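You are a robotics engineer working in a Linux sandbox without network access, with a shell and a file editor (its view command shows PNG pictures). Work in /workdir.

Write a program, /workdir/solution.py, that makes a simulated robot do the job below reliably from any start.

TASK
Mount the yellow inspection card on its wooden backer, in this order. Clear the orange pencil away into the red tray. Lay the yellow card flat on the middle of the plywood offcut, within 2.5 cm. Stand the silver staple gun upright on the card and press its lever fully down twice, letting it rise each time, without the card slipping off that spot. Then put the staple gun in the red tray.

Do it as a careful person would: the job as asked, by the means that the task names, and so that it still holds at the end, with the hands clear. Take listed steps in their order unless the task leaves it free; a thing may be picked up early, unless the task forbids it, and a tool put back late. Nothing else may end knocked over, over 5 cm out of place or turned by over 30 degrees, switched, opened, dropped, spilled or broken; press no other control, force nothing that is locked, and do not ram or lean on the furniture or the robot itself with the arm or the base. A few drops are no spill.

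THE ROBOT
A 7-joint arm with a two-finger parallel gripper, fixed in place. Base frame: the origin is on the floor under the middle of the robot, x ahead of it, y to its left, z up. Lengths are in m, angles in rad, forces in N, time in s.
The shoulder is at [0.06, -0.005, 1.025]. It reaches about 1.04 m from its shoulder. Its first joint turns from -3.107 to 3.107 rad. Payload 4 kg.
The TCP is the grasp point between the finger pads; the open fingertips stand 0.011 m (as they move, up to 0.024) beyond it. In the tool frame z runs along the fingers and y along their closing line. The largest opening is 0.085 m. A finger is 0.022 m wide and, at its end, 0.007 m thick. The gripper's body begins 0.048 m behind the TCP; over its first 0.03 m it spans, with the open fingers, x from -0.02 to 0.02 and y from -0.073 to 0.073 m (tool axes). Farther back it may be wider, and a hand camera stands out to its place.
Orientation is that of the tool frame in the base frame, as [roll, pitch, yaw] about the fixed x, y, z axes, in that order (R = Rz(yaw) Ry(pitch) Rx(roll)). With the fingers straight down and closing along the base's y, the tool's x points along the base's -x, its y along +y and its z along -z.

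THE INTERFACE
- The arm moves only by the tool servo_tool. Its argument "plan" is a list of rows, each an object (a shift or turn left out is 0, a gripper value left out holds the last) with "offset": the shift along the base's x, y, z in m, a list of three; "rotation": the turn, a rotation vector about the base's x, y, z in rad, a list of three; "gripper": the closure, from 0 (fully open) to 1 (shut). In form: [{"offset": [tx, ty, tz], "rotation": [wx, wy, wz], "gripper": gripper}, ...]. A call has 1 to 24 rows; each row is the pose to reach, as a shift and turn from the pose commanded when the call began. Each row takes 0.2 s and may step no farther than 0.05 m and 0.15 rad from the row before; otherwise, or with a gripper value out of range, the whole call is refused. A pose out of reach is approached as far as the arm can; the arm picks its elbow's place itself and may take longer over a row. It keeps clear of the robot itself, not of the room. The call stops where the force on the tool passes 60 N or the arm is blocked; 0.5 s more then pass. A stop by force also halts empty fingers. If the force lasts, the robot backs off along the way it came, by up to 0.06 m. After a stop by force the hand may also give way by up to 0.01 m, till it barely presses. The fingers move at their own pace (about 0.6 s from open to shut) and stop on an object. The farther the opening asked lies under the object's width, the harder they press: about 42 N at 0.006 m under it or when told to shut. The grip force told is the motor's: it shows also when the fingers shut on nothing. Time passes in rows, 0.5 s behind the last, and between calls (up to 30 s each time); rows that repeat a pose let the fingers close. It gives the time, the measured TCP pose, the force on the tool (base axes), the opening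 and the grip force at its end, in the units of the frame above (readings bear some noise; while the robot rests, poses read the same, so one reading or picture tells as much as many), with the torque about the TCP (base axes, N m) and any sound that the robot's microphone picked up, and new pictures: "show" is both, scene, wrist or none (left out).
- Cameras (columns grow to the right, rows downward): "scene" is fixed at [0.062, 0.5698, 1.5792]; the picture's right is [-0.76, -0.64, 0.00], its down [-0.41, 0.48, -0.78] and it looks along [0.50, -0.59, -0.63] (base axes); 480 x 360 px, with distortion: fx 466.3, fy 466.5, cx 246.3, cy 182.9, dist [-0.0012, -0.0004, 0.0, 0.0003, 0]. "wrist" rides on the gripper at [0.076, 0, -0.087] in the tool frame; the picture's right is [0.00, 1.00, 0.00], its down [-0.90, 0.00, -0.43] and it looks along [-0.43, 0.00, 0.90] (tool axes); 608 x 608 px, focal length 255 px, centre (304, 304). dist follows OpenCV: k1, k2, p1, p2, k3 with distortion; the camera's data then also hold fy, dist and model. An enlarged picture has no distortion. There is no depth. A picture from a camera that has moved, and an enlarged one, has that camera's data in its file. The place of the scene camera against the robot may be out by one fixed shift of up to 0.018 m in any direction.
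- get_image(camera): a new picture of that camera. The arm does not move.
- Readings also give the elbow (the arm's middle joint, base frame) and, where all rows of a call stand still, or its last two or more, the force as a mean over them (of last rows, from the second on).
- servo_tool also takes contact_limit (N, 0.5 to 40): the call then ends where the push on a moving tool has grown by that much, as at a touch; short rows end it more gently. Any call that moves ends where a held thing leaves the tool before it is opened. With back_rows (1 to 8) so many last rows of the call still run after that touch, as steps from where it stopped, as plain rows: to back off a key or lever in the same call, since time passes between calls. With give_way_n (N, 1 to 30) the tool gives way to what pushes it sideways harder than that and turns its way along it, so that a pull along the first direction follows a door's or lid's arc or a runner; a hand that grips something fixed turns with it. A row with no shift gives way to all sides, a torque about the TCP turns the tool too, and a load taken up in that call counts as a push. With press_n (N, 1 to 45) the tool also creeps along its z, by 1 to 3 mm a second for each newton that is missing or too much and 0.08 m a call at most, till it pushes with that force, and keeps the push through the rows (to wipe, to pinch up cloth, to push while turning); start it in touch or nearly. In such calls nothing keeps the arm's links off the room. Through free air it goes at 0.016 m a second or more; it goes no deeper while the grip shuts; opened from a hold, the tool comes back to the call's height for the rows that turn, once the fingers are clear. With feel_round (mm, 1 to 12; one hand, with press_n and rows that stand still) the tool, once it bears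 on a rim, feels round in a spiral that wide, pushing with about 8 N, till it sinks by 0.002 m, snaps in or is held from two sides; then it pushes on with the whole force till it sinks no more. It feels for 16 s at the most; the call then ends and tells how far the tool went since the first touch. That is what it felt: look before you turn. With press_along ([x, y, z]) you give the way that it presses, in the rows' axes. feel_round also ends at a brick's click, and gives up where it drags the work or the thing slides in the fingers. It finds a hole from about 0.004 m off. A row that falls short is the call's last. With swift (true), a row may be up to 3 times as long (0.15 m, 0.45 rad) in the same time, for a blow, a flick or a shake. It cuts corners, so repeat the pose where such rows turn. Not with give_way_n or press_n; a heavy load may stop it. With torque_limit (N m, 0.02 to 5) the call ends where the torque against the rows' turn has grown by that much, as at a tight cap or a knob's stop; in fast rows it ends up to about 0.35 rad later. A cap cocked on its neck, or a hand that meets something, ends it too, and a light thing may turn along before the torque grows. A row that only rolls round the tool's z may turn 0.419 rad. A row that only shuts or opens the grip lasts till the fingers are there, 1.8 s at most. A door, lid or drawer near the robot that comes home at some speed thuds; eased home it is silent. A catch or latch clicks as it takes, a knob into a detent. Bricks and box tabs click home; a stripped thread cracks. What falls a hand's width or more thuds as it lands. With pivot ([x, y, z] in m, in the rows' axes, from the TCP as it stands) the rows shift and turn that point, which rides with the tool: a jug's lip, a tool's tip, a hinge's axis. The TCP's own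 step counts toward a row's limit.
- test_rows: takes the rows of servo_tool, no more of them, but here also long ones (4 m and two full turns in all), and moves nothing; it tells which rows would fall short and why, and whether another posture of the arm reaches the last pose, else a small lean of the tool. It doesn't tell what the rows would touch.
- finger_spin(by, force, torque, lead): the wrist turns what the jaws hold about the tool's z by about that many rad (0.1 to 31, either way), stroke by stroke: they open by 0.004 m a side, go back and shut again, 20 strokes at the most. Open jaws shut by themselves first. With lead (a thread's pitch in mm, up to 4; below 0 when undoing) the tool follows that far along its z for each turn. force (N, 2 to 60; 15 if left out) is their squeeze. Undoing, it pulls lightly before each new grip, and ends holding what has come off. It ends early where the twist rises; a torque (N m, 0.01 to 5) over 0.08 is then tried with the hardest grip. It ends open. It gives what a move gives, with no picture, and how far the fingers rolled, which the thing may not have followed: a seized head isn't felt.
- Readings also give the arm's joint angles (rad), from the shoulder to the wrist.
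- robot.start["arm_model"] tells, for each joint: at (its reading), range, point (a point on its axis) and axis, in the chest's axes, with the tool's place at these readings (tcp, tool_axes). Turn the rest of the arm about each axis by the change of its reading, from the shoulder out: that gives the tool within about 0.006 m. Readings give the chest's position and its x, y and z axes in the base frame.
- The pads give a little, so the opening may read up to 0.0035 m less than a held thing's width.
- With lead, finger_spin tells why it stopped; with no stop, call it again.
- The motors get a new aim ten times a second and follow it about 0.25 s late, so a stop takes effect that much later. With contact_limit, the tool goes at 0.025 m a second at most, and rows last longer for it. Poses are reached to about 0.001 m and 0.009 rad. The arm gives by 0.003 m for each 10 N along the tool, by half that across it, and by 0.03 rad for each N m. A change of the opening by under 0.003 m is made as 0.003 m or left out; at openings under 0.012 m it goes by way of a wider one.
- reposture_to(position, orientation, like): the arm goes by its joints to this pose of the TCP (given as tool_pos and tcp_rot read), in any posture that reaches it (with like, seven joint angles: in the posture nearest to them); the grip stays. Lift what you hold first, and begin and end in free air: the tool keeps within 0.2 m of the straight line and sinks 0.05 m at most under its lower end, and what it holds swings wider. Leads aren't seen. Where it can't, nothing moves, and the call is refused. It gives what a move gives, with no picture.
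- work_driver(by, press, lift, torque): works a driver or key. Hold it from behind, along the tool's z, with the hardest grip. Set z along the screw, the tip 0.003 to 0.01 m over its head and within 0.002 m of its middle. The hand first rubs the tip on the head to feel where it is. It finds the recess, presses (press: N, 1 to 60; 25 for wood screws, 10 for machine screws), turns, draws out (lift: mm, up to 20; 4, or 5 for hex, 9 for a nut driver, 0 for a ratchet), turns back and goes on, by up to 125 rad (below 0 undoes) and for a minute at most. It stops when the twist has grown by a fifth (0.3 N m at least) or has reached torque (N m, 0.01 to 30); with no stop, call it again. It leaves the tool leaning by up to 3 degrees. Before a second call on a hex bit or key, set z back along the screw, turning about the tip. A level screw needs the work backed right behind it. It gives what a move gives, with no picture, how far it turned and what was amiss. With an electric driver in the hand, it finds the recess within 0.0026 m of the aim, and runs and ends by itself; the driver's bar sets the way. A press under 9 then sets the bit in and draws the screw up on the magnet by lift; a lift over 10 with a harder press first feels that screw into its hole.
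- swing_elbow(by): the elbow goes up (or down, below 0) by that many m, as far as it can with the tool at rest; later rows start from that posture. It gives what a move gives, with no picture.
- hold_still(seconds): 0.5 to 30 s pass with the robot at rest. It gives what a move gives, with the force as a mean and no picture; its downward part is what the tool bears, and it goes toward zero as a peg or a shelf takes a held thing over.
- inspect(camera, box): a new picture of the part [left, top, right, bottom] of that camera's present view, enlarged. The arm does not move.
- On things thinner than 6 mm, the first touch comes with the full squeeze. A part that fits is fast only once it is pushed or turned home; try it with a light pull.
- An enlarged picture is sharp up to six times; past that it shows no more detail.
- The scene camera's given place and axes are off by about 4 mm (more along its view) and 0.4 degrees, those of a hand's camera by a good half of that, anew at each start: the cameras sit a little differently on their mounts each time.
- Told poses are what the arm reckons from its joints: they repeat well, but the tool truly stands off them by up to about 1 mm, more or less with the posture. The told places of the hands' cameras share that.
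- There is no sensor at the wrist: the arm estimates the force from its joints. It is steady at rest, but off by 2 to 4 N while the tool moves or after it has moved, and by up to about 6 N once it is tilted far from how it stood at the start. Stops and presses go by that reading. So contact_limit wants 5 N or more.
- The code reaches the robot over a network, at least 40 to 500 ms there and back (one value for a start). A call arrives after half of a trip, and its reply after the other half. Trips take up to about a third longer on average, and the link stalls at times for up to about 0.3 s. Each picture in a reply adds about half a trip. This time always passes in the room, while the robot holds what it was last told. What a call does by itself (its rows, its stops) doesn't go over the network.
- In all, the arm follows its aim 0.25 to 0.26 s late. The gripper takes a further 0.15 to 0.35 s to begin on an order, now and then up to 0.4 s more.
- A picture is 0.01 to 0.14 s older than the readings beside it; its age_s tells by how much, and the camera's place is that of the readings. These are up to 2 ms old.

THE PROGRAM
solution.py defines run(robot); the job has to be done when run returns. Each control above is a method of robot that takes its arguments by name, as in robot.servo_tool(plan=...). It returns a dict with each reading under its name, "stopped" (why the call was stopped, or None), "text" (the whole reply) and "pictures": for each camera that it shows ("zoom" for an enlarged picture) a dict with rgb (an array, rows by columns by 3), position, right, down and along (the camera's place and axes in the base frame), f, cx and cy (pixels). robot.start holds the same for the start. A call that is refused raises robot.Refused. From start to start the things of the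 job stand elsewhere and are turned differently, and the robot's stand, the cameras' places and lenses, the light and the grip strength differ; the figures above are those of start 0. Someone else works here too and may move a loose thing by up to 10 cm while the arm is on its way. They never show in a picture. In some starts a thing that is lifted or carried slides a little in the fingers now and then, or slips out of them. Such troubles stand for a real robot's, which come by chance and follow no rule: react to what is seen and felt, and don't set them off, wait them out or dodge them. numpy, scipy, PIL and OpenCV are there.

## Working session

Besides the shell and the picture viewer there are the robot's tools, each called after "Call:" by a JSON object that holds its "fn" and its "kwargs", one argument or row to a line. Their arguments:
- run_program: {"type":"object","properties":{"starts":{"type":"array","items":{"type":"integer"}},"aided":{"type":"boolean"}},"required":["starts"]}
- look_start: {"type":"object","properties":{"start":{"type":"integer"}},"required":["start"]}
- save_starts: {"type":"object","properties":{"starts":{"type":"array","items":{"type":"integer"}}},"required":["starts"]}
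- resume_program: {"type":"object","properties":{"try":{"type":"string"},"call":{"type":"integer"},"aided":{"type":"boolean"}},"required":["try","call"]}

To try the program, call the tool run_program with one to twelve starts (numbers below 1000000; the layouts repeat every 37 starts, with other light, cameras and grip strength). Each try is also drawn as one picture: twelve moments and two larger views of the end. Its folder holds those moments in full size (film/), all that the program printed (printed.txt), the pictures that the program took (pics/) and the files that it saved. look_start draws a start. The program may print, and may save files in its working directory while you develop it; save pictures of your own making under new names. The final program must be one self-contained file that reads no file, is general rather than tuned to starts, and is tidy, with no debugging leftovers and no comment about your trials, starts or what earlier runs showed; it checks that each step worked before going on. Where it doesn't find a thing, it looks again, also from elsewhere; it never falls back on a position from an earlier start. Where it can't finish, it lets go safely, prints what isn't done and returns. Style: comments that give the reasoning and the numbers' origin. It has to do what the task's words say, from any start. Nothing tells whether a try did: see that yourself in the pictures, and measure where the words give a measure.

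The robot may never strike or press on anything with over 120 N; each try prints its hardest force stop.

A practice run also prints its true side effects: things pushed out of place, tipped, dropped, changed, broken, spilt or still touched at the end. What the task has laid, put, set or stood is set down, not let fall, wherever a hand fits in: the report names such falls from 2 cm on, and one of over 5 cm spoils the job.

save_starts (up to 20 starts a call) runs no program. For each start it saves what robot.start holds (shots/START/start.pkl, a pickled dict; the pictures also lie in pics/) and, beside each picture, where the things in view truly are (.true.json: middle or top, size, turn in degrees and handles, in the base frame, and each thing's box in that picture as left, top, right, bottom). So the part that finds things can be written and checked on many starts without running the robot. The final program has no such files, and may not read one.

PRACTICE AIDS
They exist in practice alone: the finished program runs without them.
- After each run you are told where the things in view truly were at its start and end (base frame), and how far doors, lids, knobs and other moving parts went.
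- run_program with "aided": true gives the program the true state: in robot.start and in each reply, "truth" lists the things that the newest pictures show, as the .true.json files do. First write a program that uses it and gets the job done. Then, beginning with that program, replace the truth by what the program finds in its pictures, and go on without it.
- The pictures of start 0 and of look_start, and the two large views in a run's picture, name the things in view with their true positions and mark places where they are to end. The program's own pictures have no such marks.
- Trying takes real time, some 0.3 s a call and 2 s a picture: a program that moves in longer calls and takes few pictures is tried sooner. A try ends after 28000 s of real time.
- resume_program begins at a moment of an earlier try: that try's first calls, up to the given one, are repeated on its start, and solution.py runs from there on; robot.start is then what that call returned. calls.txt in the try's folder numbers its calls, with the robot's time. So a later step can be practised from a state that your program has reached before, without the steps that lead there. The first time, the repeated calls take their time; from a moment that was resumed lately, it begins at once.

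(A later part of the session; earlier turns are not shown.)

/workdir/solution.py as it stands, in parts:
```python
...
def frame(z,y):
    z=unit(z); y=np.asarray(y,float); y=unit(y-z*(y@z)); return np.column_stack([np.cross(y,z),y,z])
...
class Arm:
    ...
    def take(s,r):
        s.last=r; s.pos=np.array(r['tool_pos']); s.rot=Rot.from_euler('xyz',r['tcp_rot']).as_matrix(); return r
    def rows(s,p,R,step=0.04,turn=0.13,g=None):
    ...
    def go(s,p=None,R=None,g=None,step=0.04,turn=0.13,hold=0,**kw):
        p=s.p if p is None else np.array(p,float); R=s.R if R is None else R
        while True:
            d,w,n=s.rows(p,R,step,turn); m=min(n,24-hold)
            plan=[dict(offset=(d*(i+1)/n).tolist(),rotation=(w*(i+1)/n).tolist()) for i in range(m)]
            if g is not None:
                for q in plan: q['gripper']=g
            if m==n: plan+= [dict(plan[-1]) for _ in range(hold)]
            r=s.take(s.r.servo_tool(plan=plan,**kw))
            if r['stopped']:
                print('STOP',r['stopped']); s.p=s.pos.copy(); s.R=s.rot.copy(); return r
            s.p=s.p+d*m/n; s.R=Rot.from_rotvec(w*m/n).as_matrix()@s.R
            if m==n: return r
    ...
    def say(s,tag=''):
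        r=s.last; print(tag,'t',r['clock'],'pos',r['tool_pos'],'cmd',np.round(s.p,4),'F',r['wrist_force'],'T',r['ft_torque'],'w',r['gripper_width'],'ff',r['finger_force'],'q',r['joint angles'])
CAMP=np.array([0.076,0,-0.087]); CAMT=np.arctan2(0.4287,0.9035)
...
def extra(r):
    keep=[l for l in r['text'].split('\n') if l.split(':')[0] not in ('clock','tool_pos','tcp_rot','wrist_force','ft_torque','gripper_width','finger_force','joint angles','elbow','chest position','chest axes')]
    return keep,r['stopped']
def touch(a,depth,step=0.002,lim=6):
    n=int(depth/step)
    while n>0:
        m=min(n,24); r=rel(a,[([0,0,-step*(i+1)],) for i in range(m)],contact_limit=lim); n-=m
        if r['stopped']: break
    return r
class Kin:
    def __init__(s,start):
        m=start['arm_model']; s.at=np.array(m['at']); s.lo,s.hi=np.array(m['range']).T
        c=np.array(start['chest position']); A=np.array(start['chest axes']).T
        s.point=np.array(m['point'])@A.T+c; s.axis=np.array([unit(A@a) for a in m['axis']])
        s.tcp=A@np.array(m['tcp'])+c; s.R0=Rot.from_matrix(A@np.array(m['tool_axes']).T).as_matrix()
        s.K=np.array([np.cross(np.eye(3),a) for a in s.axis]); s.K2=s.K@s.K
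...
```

```bash
cd /workdir; mkdir -p src
cat > src/a_head.py <<'E'
"""Mount the yellow inspection card on its plywood backer.

The pencil goes into the tray. The card is wider than the jaws open, so it is slid
over the bench's edge, taken by its faces and laid on the plywood. The staple gun
is stood on it, fired twice and put in the tray.

Every place comes from the wrist camera (an outline of known size is fitted to the
pictures) and every height is confirmed by touch. Each step is a loop: look, act,
look again. That also covers things that were moved meanwhile or that slipped.
Units are m, rad and N; places are in the robot's base frame.
"""
from collections import namedtuple

import cv2
import numpy as np
from scipy import ndimage, optimize
from scipy.spatial.transform import Rotation

UP = np.array([0.0, 0.0, 1.0])

# Measured sizes of the things: length, width, height.
PENCIL = (0.180, 0.014, 0.008)
CARD = (0.140, 0.100, 0.003)
PLYWOOD = (0.243, 0.080, 0.018)
TRAY = (0.260, 0.180, 0.060)
TRAY_FLOOR = (0.236, 0.156, 0.004)
GUN = (0.180, 0.030, 0.100)

# The gun in its own axes (u towards the nose, h up from its sole).
LEVER_FRONT = (0.071, 0.111)      # (u, h) of the two ends of the raised lever's top
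LEVER_REAR = (-0.082, 0.143)
LEVER_PIVOT = (0.080, 0.106)
LEVER_SWING = np.radians(17)
GUN_BLOCKS = [                    # u from, u to, half width, h to
    (-0.090, 0.090, 0.015, 0.100),    # frame
    (-0.080, -0.020, 0.025, 0.008),   # rubber foot
    (0.020, 0.072, 0.015, 0.122),     # the sloping lever, as three steps
    (-0.030, 0.020, 0.015, 0.133),
    (-0.085, -0.030, 0.015, 0.144)]

OPEN = 0.085                      # the largest opening of the jaws


class GiveUp(Exception):
    """The job cannot be carried on; the message says why."""


# ------------------------------------------------------------------ geometry

def heading(angle):
    return np.array([np.cos(angle), np.sin(angle), 0.0])


def about(axis, angle):
    return Rotation.from_rotvec(np.asarray(axis, float) * angle).as_matrix()


def wrapped(angle, period=2 * np.pi):
    return (angle + period / 2) % period - period / 2


def flat_distance(a, b):
    return float(np.hypot(a[0] - b[0], a[1] - b[1]))


def grid(*axes):
    """All combinations of the given coordinates, one point per row."""
    return np.stack(np.meshgrid(*axes, indexing="ij"), -1).reshape(-1, len(axes))


class Place(namedtuple("Place", "x y z yaw")):
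    """Where a thing rests: the middle of its underside and the way its length points."""

    @property
    def point(self):
        return np.array(self[:3])

    def to_base(self, local):
        return np.asarray(local, float) @ about(UP, self.yaw).T + self.point

    def to_local(self, points):
        return (np.asarray(points, float) - self.point) @ about(UP, self.yaw)

    def shifted(self, along=0.0, across=0.0, up=0.0, turn=0.0):
        return Place(*self.to_base([along, across, up]), self.yaw + turn)


class Pose(namedtuple("Pose", "p R")):
    """The TCP's position and the tool's axes (the columns of R)."""

    def moved(self, shift):
        return Pose(self.p + shift, self.R)

    def raised(self, height):
        return self.moved(UP * height)

    def angle_to(self, other):
        return Rotation.from_matrix(other.R @ self.R.T).magnitude()


def downward(camera_side, lean=0.0):
    """Fingers down and the camera (tool x) towards the heading camera_side.

    A positive lean tips the wrist towards the camera's side.
    """
    return about(UP, camera_side) @ about([0, 1, 0], lean) @ np.diag([1.0, -1.0, -1.0])


def sideways(direction, dip, roll):
    """Fingers along a heading and dipped below level, one above the other.

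    roll is +1 or -1: the camera is then on the left or on the right.
    """
    level = np.array([[0, 0, 1], [roll, 0, 0], [0, roll, 0]], float)
    return about(UP, direction) @ about([0, 1, 0], dip) @ level


def between(a, b, step, turn):
    """Evenly spaced poses after a up to b, as arrays of positions and axes."""
    rotation = Rotation.from_matrix(b.R @ a.R.T).as_rotvec()
    count = max(1, np.linalg.norm(b.p - a.p) / step, np.linalg.norm(rotation) / turn)
    t = np.linspace(0, 1, int(np.ceil(count)) + 1)[1:, None]
    return a.p + t * (b.p - a.p), Rotation.from_rotvec(t * rotation).as_matrix() @ a.R


def fingertip(opening):
    """How far the fingertips stand beyond the TCP.

    They swing on 57.5 mm links, from 11 mm (open) to 24 mm (shut).
    """
    return np.sqrt(0.0575 ** 2 - (opening / 2 - 0.0057) ** 2) - 0.033


def hand_balls(opening, fingers=True):
    """Balls (x, y, z, radius in the tool's axes) that cover the hand and the wrist."""
    tip, pad = fingertip(opening), opening / 2
    balls = [(0, 0, -0.105, 0.040), (0, 0, -0.145, 0.045), (0, 0, -0.19, 0.045),
             (0, 0, -0.23, 0.045), (0, 0, -0.27, 0.045), (0, 0, -0.309, 0.047),
             (0.086, 0, -0.102, 0.024),                     # the camera
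             (-0.038, 0, -0.100, 0.021)]                    # the box opposite it
    for side in (-1, 1):
        balls.append((0.064, side * 0.028, -0.152, 0.026))  # the white module
        for x in (-0.007, 0.007):
            balls += [(x, side * (0.050 + 0.08 * opening), -0.070 - 0.2 * opening, 0.012),
                      (x, side * (0.035 + 0.33 * opening), -0.050 - 0.15 * opening, 0.011),
                      (x, side * (pad + 0.020), tip - 0.051, 0.011)]
            if fingers:
                balls += [(x, side * (pad + 0.0065), tip - 0.022, 0.007),
                          (x, side * (pad + 0.0035), tip - 0.004, 0.004)]
    return np.array(balls)


def outline(size, spacing=0.025):
    """Points round the underside of a block of this size, in its own axes."""
    xs, ys = (np.linspace(-s / 2, s / 2, int(np.ceil(s / spacing)) + 1) for s in size[:2])
    return np.vstack([grid(xs, ys[[0, -1]], [0.0]), grid(xs[[0, -1]], ys[1:-1], [0.0])])


E
cat > src/b_arm.py <<'E'
# ------------------------------------------------------------------ the arm

class Arm:
    """The robot's calls, its newest readings and its postures."""

    def __init__(self, robot):
        self.robot = robot
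        self.read(robot.start)
        model = robot.start["arm_model"]
        joints = np.array(model["point"])
        self.shoulder = np.array(robot.start["chest position"]) + [*joints[0, :2], joints[1, 2]]
        self.upper_arm = np.linalg.norm(joints[3] - joints[1])
        self.forearm = np.linalg.norm(joints[5] - joints[3])
        self.hand = np.linalg.norm(np.array(model["tcp"]) - joints[5])
        # Plans stay 0.1 rad inside the joints' ranges, and 0.3 rad away from a
        # stretched elbow or wrist, where small tool moves need large joint moves.
        self.low, self.high = np.array(model["range"]).T + [[0.1], [-0.1]]
        self.low[[3, 5]] = 0.3

    def read(self, reply):
        self.pose = Pose(np.array(reply["tool_pos"]),
                         Rotation.from_euler("xyz", reply["tcp_rot"]).as_matrix())
        self.joints = np.array(reply["joint angles"])
        self.opening = reply["gripper_width"]
        self.force = np.array(reply["wrist_force"])
        self.stopped = reply["stopped"]
        self.text = reply["text"]

    def postures(self, p, R):
        """Joint angles, elbows and wrists for tool poses, with the elbow straight up.

        The joints turn about z, y, -z, y, -z, y, -z of the stretched arm. Their
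        offsets of about a centimetre are left out: this only serves for planning.
        """
        wrist = p - self.hand * R[:, :, 2]
        x, y, z = (wrist - self.shoulder).T
        a, b = self.upper_arm, self.forearm
        bend = (x * x + y * y + z * z - a * a - b * b) / (2 * a * b)
        q = np.zeros((len(p), 7))
        q[:, 0] = np.arctan2(y, x)
        q[:, 3] = np.arccos(np.clip(bend, -1, 1)) - np.maximum(bend - 1, 0)
        q[:, 1] = (np.arctan2(np.hypot(x, y), z)
                   - np.arctan2(b * np.sin(q[:, 3]), a + b * np.cos(q[:, 3])))
        upper = Rotation.from_euler("ZY", q[:, :2]).as_matrix()
        lower = Rotation.from_euler("ZY", np.c_[q[:, 0], q[:, 1] + q[:, 3]]).as_matrix()
        rest = lower.transpose(0, 2, 1) @ R * [-1, -1, 1]
        q[:, 4] = -np.arctan2(rest[:, 1, 2], rest[:, 0, 2])
        q[:, 5] = np.arccos(np.clip(rest[:, 2, 2], -1, 1))
        q[:, 6] = -np.arctan2(rest[:, 2, 1], -rest[:, 2, 0])
        return q, self.shoulder + a * upper[:, :, 2], wrist

    def posture(self, pose):
        return self.postures(pose.p[None], pose.R[None])[0][0]

    def reposture(self, pose):
        """Go to a pose by the joints, into the posture that the plans assume."""
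        try:
            self.read(self.robot.reposture_to(
                position=pose.p.tolist(),
                orientation=Rotation.from_matrix(pose.R).as_euler("xyz").tolist(),
                like=self.posture(pose).tolist()))
        except self.robot.Refused:
            return False
        return not self.stopped

    def servo(self, shifts, rotations=None, opening=None, **options):
        """One servo_tool call; the rows count from the present commanded pose."""
        plan = [{"offset": [float(v) for v in shift]} for shift in shifts]
        for i, row in enumerate(plan):
            if rotations is not None:
                row["rotation"] = [float(v) for v in rotations[i]]
            if opening is not None:
                row["gripper"] = float(np.clip(1 - opening / OPEN, 0, 1))
        self.read(self.robot.servo_tool(plan=plan, **options))
        return not self.stopped

    def move(self, goal, step=0.03, turn=0.12, **options):
        """Go straight to a pose, in calls of 24 rows at most. False if stopped."""
        for _ in range(12):
            start = self.pose
            p, R = between(start, goal, step, turn)
            turns = Rotation.from_matrix(R[:24] @ start.R.T).as_rotvec()
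            if not self.servo(p[:24] - start.p, turns, **options):
                return False
            if len(p) <= 24 or "out of reach" in self.text:
                break
        if np.linalg.norm(self.pose.p - goal.p) > 0.008 or self.pose.angle_to(goal) > 0.05:
            # The servo chose an elbow that runs a joint into its end.
            return not options.get("contact_limit") and self.reposture(goal)
        return True

    def feel(self, goal, step=0.002):
        """Creep towards a pose. True if something was touched on the way.

        6 N is just above the force reading's error, and 2 mm a row keeps the push
        that builds up during the arm's 0.25 s lag under about 10 N more.
        """
        self.move(goal, step=step, turn=0.03, contact_limit=6)
        return bool(self.stopped)

    def grip(self, opening):
        """Set the opening and wait a second, till the fingers have got there."""
        self.servo(np.zeros((5, 3)), opening=opening)


E
cat > src/c_room.py <<'E'
# ------------------------------------------------------------------ keeping clear

class Room:
    """What is known of the workplace, and how near points come to it."""

    def __init__(self):
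        self.top = None       # the height of the bench top
        self.edge = None      # a Place on its front edge, heading out over the floor
        self.end = None       # the free end of that edge, as a coordinate across it
        self.things = {}      # name: Place
        self.clutter = None   # (corner, cell size, distances) for everything else

    def inside_edge(self, points):
        """How far points lie behind the bench's front edge."""
        return -self.edge.to_local(points)[..., 0]

    def blocks(self, skip):
        """Obstacles as (Place, lower corner, upper corner) in the Place's axes."""
        blocks = []
        if self.edge is not None:
            def furniture(out_from, out_to, from_end, up_from, up_to):
                span = sorted([self.end - np.sign(self.end) * from_end, -np.sign(self.end) * 2.0])
                blocks.append((self.edge._replace(z=self.top), (out_from, span[0], up_from),
                               (out_to, span[1], up_to)))
            # The bench's measured build, counted from its front edge, free end and top.
            if "bench" not in skip:
                furniture(-0.60, 0.000, 0.00, -0.9, 0.000)
            furniture(-0.10, 0.022, 0.00, -0.9, -0.033)   # drawer fronts
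            furniture(-0.10, 0.058, 0.00, -0.9, -0.090)   # their handles
            furniture(-0.90, -0.575, 0.23, -0.9, 1.500)   # the wall behind it
            furniture(-0.60, -0.200, 0.39, 0.515, 1.500)  # the cupboard on that wall
        elif self.top is not None:
            blocks.append((Place(0, 0, self.top, 0), (0.2, -2, -0.9), (2, 2, 0)))
        for name, place in self.things.items():
            if name in skip:
                continue
            if name == "gun":
                blocks += [(place, (u0, -half, 0), (u1, half, h)) for u0, u1, half, h in GUN_BLOCKS]
            elif name == "tray" and "tray's inside" in skip:
                (a, b, h), (c, d, _) = np.multiply([TRAY, TRAY_FLOOR], [0.5, 0.5, 1])
                blocks += [(place, (-a, -b, 0), (-c, b, h)), (place, (c, -b, 0), (a, b, h)),
                           (place, (-a, -b, 0), (a, -d, h)), (place, (-a, d, 0), (a, b, h))]
            else:
                a, b, h = {"pencil": PENCIL, "card": CARD, "plywood": PLYWOOD, "tray": TRAY}[name]
                blocks.append((place, (-a / 2, -b / 2, 0), (a / 2, b / 2, h)))
        return blocks

    def gauge(self, skip=()):
        """A function that gives the distance from points to the nearest obstacle."""
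        blocks = self.blocks(skip)
        middles = np.array([at.to_base(np.add(low, high) / 2) for at, low, high in blocks])
        halves = np.array([np.subtract(high, low) / 2 for _, low, high in blocks])
        cos, sin = np.array([heading(at.yaw)[:2] for at, _, _ in blocks]).T

        def distance(points):
            x, y, z = (points[..., i, None] - middles[:, i] for i in range(3))
            a = np.abs(x * cos + y * sin) - halves[:, 0]
            b = np.abs(y * cos - x * sin) - halves[:, 1]
            c = np.abs(z) - halves[:, 2]
            outside = np.sqrt(np.maximum(a, 0) ** 2 + np.maximum(b, 0) ** 2 + np.maximum(c, 0) ** 2)
            nearest = (outside + np.minimum(np.maximum(np.maximum(a, b), c), 0)).min(-1)
            if self.clutter is not None:
                corner, cell, field = self.clutter
                cells = np.moveaxis((points - corner) / cell, -1, 0)
                nearest = np.minimum(nearest, ndimage.map_coordinates(field, cells, order=1, cval=1))
            return nearest
        return distance


Rating = namedtuple("Rating", "cost gap")


class Planner:
    """Rates tool paths for clearance and reach, and searches for good ones."""

    COMFORT = 0.025   # a gap that swallows the errors of sight, arm and corner cutting

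    def __init__(self, arm, room):
        self.arm, self.room = arm, room
        self.random = np.random.default_rng(0)

    def rate_samples(self, p, R, balls, gauge):
        """The Rating of closely spaced poses; a path out of reach has a gap of -1."""
        arm = self.arm
        q, elbow, wrist = arm.postures(p, R)
        hand = p[:, None] + balls[:, :3] @ R.transpose(0, 2, 1)
        links = elbow[:, None] + np.linspace(0, 0.8, 5)[:, None] * (wrist - elbow)[:, None]
        gaps = np.hstack([gauge(hand) - balls[:, 3], gauge(links) - 0.05]).min(1)
        # The robot's own column: 0.12 m round the shoulder's axis stays free.
        column = np.hypot(*np.moveaxis(hand[..., :2] - arm.shoulder[:2], -1, 0)) - balls[:, 3]
        gaps = np.minimum(gaps, column.min(1) - 0.12)
        q[:, 4:] = np.unwrap(q[:, 4:], axis=0)
        beyond = np.maximum(arm.low - q, q - arm.high).max()
        tight = np.maximum(1 - gaps / self.COMFORT, 0) ** 2
        cost = 2 * tight.max() + tight.mean() + 5 * max(beyond + 0.1, 0)
        return Rating(cost + 10, -1.0) if beyond > 0 else Rating(cost, gaps.min())

    def rate(self, poses, balls, gauge):
        """The Rating of the straight moves through these poses."""
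        legs = [(poses[0].p[None], poses[0].R[None])]
        legs += [between(a, b, 0.015, 0.15) for a, b in zip(poses, poses[1:])]
        return self.rate_samples(*(np.concatenate(part) for part in zip(*legs)), balls, gauge)

    def effort(self, pose):
        """A small cost for the joint travel to a pose, to choose among equals."""
        return 0.05 * np.abs(self.arm.posture(pose) - self.arm.joints).max()

    def route(self, goal, opening, load=None, skip=()):
        """The best path found from here to goal: (Rating, poses after the start).

        The path has three free corners, each a position and the share of the turn
        done by then. They start from a few plain shapes and are then shaken at
        random, keeping what helps. load is the points of a held thing in the
        tool's axes: it is kept low and over the bench, in case it slips out.
        """
        start, room = self.arm.pose, self.room
        gauge = room.gauge(skip)
        balls = hand_balls(opening)
        if load is not None:
            balls = np.vstack([balls, np.c_[load, np.zeros(len(load))]])
        turned = self.turning(start, goal, keep_level=load is not None)

        def samples(corners):
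            knots = np.vstack([[*start.p, 0], corners, [*goal.p, 1]])
            steps = np.diff(knots, axis=0)
            lengths = np.linalg.norm(steps[:, :3], axis=1)
            counts = np.maximum(lengths / 0.02, np.abs(steps[:, 3]) * turned.angle / 0.2)
            marks = np.concatenate([[0]] + [i + np.linspace(0, 1, int(n) + 2)[1:]
                                            for i, n in enumerate(counts)])
            path = np.column_stack([np.interp(marks, range(len(knots)), k) for k in knots.T])
            return path[:, :3], turned(path[:, 3]), lengths.sum() + 0.1 * np.abs(steps[:, 3]).sum()

        def rated(corners):
            p, R, length = samples(corners)
            cost, gap = self.rate_samples(p, R, balls, gauge)
            if load is not None:
                held = p[:, None] + load @ R.transpose(0, 2, 1)
                cost += 4 * (held[..., 2].min(1) - room.top).mean()
                cost += 10 * np.maximum(0.03 - room.inside_edge(held.mean(1)), 0).mean()
            return Rating(cost + length, gap), corners

        shares = np.array([0.25, 0.5, 0.75])
        line = start.p + shares[:, None] * (goal.p - start.p)
        best = rated(np.c_[line, shares])
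        if best[0].gap >= self.COMFORT and load is None:
            return best[0], self.poses(samples(best[1]), start)
        shapes = [best]
        ends = np.array([start.p, (start.p + goal.p) / 2, goal.p])
        for rise in (0.0, 0.03, 0.07, 0.12, 0.18):
            for inward in (0.0, 0.1, 0.25):     # the air near the robot is the emptiest
                corners = ends + inward * (self.arm.shoulder - ends) * [[0.3], [1], [0.3]]
                corners[:, 2] = ends[:, 2].max() + rise
                shapes.append(rated(np.c_[corners, [0, 0.5, 1]]))
        shapes.sort(key=lambda shape: shape[0].cost)
        for rating, corners in shapes[:4]:
            for spread in np.geomspace(0.08, 0.01, 120):
                shake = self.random.normal(size=(3, 4)) * [1, 1, 0.6, 4] * spread
                trial = corners + shake * (self.random.random((3, 1)) < 0.6)
                trial[:, 3] = np.clip(trial[:, 3], 0, 1)
                rating, corners = min((rating, corners), rated(trial), key=lambda r: r[0].cost)
            best = min(best, (rating, corners), key=lambda r: r[0].cost)
            if best[0].gap > 0.6 * self.COMFORT:
                break
        return best[0], self.poses(samples(best[1]), start)

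    def turning(self, start, goal, keep_level):
        """The tool's axes as a function of the share of the turn from start to goal.

        The last joint cannot pass its end, so the turn may have to go the long way
        round: about the vertical if something is held, else about the tool's z.
        """
        rotation = Rotation.from_matrix(goal.R @ start.R.T).as_rotvec()
        p, R = between(start, goal, 0.02, 0.1)
        wrist = np.unwrap(np.r_[self.arm.joints[6], self.arm.postures(p, R)[0][:, 6]])
        extra = 2 * np.pi * np.round(wrist[-1] / (2 * np.pi))
        if keep_level:
            rotation, extra = rotation - extra * UP, 0.0

        def turned(shares):
            t = np.asarray(shares)[:, None]
            return (Rotation.from_rotvec(t * rotation).as_matrix() @ start.R
                    @ Rotation.from_rotvec(t * extra * UP).as_matrix())
        turned.angle = np.linalg.norm(rotation + extra * start.R[:, 2])
        return turned

    @staticmethod
    def poses(samples, start):
        return [Pose(p, R) for p, R in zip(*samples[:2])][1:]


E
cat > dev/t4.py <<'E'
import pickle
for f in ('a_head','b_arm'): exec(open(f'src/{f}.py').read())
np.set_printoptions(precision=3,suppress=True,linewidth=150)
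class R: pass
for s in (1,15,18,30):
    r=R(); r.start=pickle.load(open(f'shots/{s}/start.pkl','rb')); a=Arm(r); print(a.joints,a.posture(a.pose),a.shoulder,a.upper_arm,a.forearm,a.hand)
for x,y in ((0.58,-0.15),(0.62,-0.25),(0.68,-0.2),(0.8,-0.25),(0.87,-0.15)):
    for az in (25,35,45,60,75):
        print(x,y,az,a.posture(Pose(np.array([x,y-0.03,0.882]),sideways(np.radians(az),0,-1))))
for az in (-40,-20,0): print('rot',az,a.posture(Pose(np.array([0.28,-0.39,0.882]),sideways(np.radians(az),0,-1))),a.posture(Pose(np.array([0.28,-0.39,0.882]),sideways(np.radians(az),0,1))))
for az in (50,68,90,113):
    for dip in (25,45): print('lay',az,dip,a.posture(Pose(np.array([0.42,-0.019,0.93])-0.06*heading(np.radians(az)),sideways(np.radians(az),np.radians(dip),-1))))
print(sideways(0.7,0.3,-1),np.linalg.det(sideways(0.7,0.3,-1)),downward(0,0.3))
E
python3 dev/t4.py
```

```text
[-0.187  0.016  0.218  1.405 -0.003  1.721 -2.737] [-0.396  0.022  0.     1.4    0.001  1.72  -2.746] [0.06  0.    1.025] 0.42078140405678577 0.31435203196416595 0.30950001615508843
[ 0.37   0.26  -0.255  1.058  0.066  1.829  2.543] [ 0.541  0.247  0.     1.065 -0.     1.827  2.6  ] [0.06  0.    1.025] 0.4207968749883963 0.3144271298727258 0.3095011954742663
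[ 0.34   0.021 -0.003  1.401  0.     1.721  2.798] [ 0.346  0.019  0.     1.402 -0.001  1.72   2.795] [0.06  0.    1.025] 0.42078348351616657 0.31448761501846145 0.3095001292406838
[-1.086  0.401 -1.745  1.382  0.407  1.813  2.571] [ 0.073  0.013  0.     1.409 -0.001  1.721  3.069] [0.06  0.    1.025] 0.4209200161550885 0.3144775985662572 0.30950064620287954
0.58 -0.15 25 [-0.914  1.151  0.     1.965 -1.791  1.565  1.546]
0.58 -0.15 35 [-0.93   1.165  0.     1.787 -1.6    1.565  1.382]
0.58 -0.15 45 [-0.924  1.199  0.     1.593 -1.44   1.618  1.225]
0.58 -0.15 60 [-0.887  1.284  0.     1.27  -1.264  1.769  1.014]
0.58 -0.15 75 [-0.828  1.412  0.     0.887 -1.171  1.983  0.813]
0.62 -0.25 25 [-0.973  1.197  0.     1.604 -1.723  1.517  1.234]
0.62 -0.25 35 [-0.981  1.25   0.     1.39  -1.553  1.581  1.069]
0.62 -0.25 45 [-0.971  1.324  0.     1.144 -1.425  1.686  0.905]
0.62 -0.25 60 [-0.934  1.496  0.     0.662 -1.334  1.909  0.628]
0.62 -0.25 75 [-0.879  1.831  0.    -0.17  -1.507  2.185  0.11 ]
0.68 -0.2 25 [-0.816  1.196  0.     1.609 -1.873  1.467  1.25 ]
0.68 -0.2 35 [-0.838  1.247  0.     1.401 -1.678  1.513  1.08 ]
0.68 -0.2 45 [-0.841  1.32   0.     1.156 -1.527  1.605  0.906]
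0.68 -0.2 60 [-0.819  1.496  0.     0.662 -1.404  1.816  0.608]
0.68 -0.2 75 [-0.775  1.84   0.    -0.192 -1.528  2.083  0.088]
0.8 -0.25 25 [-0.73   1.344  0.     1.082 -1.884  1.309  0.897]
0.8 -0.25 35 [-0.755  1.456  0.     0.769 -1.697  1.408  0.664]
0.8 -0.25 45 [-0.764  1.766  0.    -0.    -1.575  1.549  0.195]
0.8 -0.25 60 [-0.753  1.944  0.    -0.463 -1.592  1.799 -0.091]
0.8 -0.25 75 [-0.72   2.131  0.    -0.945 -1.754  1.993 -0.425]
0.87 -0.15 25 [-0.531  1.34   0.     1.095 -2.054  1.193  0.958]
0.87 -0.15 35 [-0.571  1.439  0.     0.814 -1.823  1.272  0.72 ]
0.87 -0.15 45 [-0.594  1.64   0.     0.301 -1.641  1.392  0.376]
0.87 -0.15 60 [-0.6    1.926  0.    -0.414 -1.575  1.647 -0.06 ]
0.87 -0.15 75 [-0.581  2.119  0.    -0.913 -1.688  1.868 -0.383]
rot -40 [-1.66   1.378  0.     2.544 -2.031  1.985  2.253] [-1.66   1.378  0.     2.544 -2.031  1.985 -0.888]
rot -20 [-1.815  1.191  0.     2.268 -1.67   1.603  1.886] [-1.815  1.191  0.     2.268 -1.67   1.603 -1.255]
rot 0 [-1.796  1.152  0.     1.94  -1.345  1.582  1.522] [-1.796  1.152  0.     1.94  -1.345  1.582 -1.619]
lay 50 25 [-1.104  0.619  0.     2.301 -1.083  1.231  1.355]
lay 50 45 [-0.91   0.336  0.     2.287 -0.965  0.999  0.958]
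lay 68 25 [-0.964  0.706  0.     1.994 -0.878  1.4    1.199]
lay 68 45 [-0.827  0.466  0.     2.034 -0.765  1.175  0.945]
lay 90 25 [-0.785  0.837  0.     1.631 -0.698  1.64   1.113]
lay 90 45 [-0.691  0.614  0.     1.732 -0.586  1.397  0.978]
lay 113 25 [-0.593  0.982  0.     1.268 -0.549  1.902  1.106]
lay 113 45 [-0.531  0.754  0.     1.437 -0.435  1.622  1.064]
[[ 0.644 -0.226  0.731]
 [-0.765 -0.19   0.615]
 [ 0.    -0.955 -0.296]] 0.9999999999999993 [[ 0.955  0.    -0.296]
 [ 0.    -1.     0.   ]
 [-0.296  0.    -0.955]]
```

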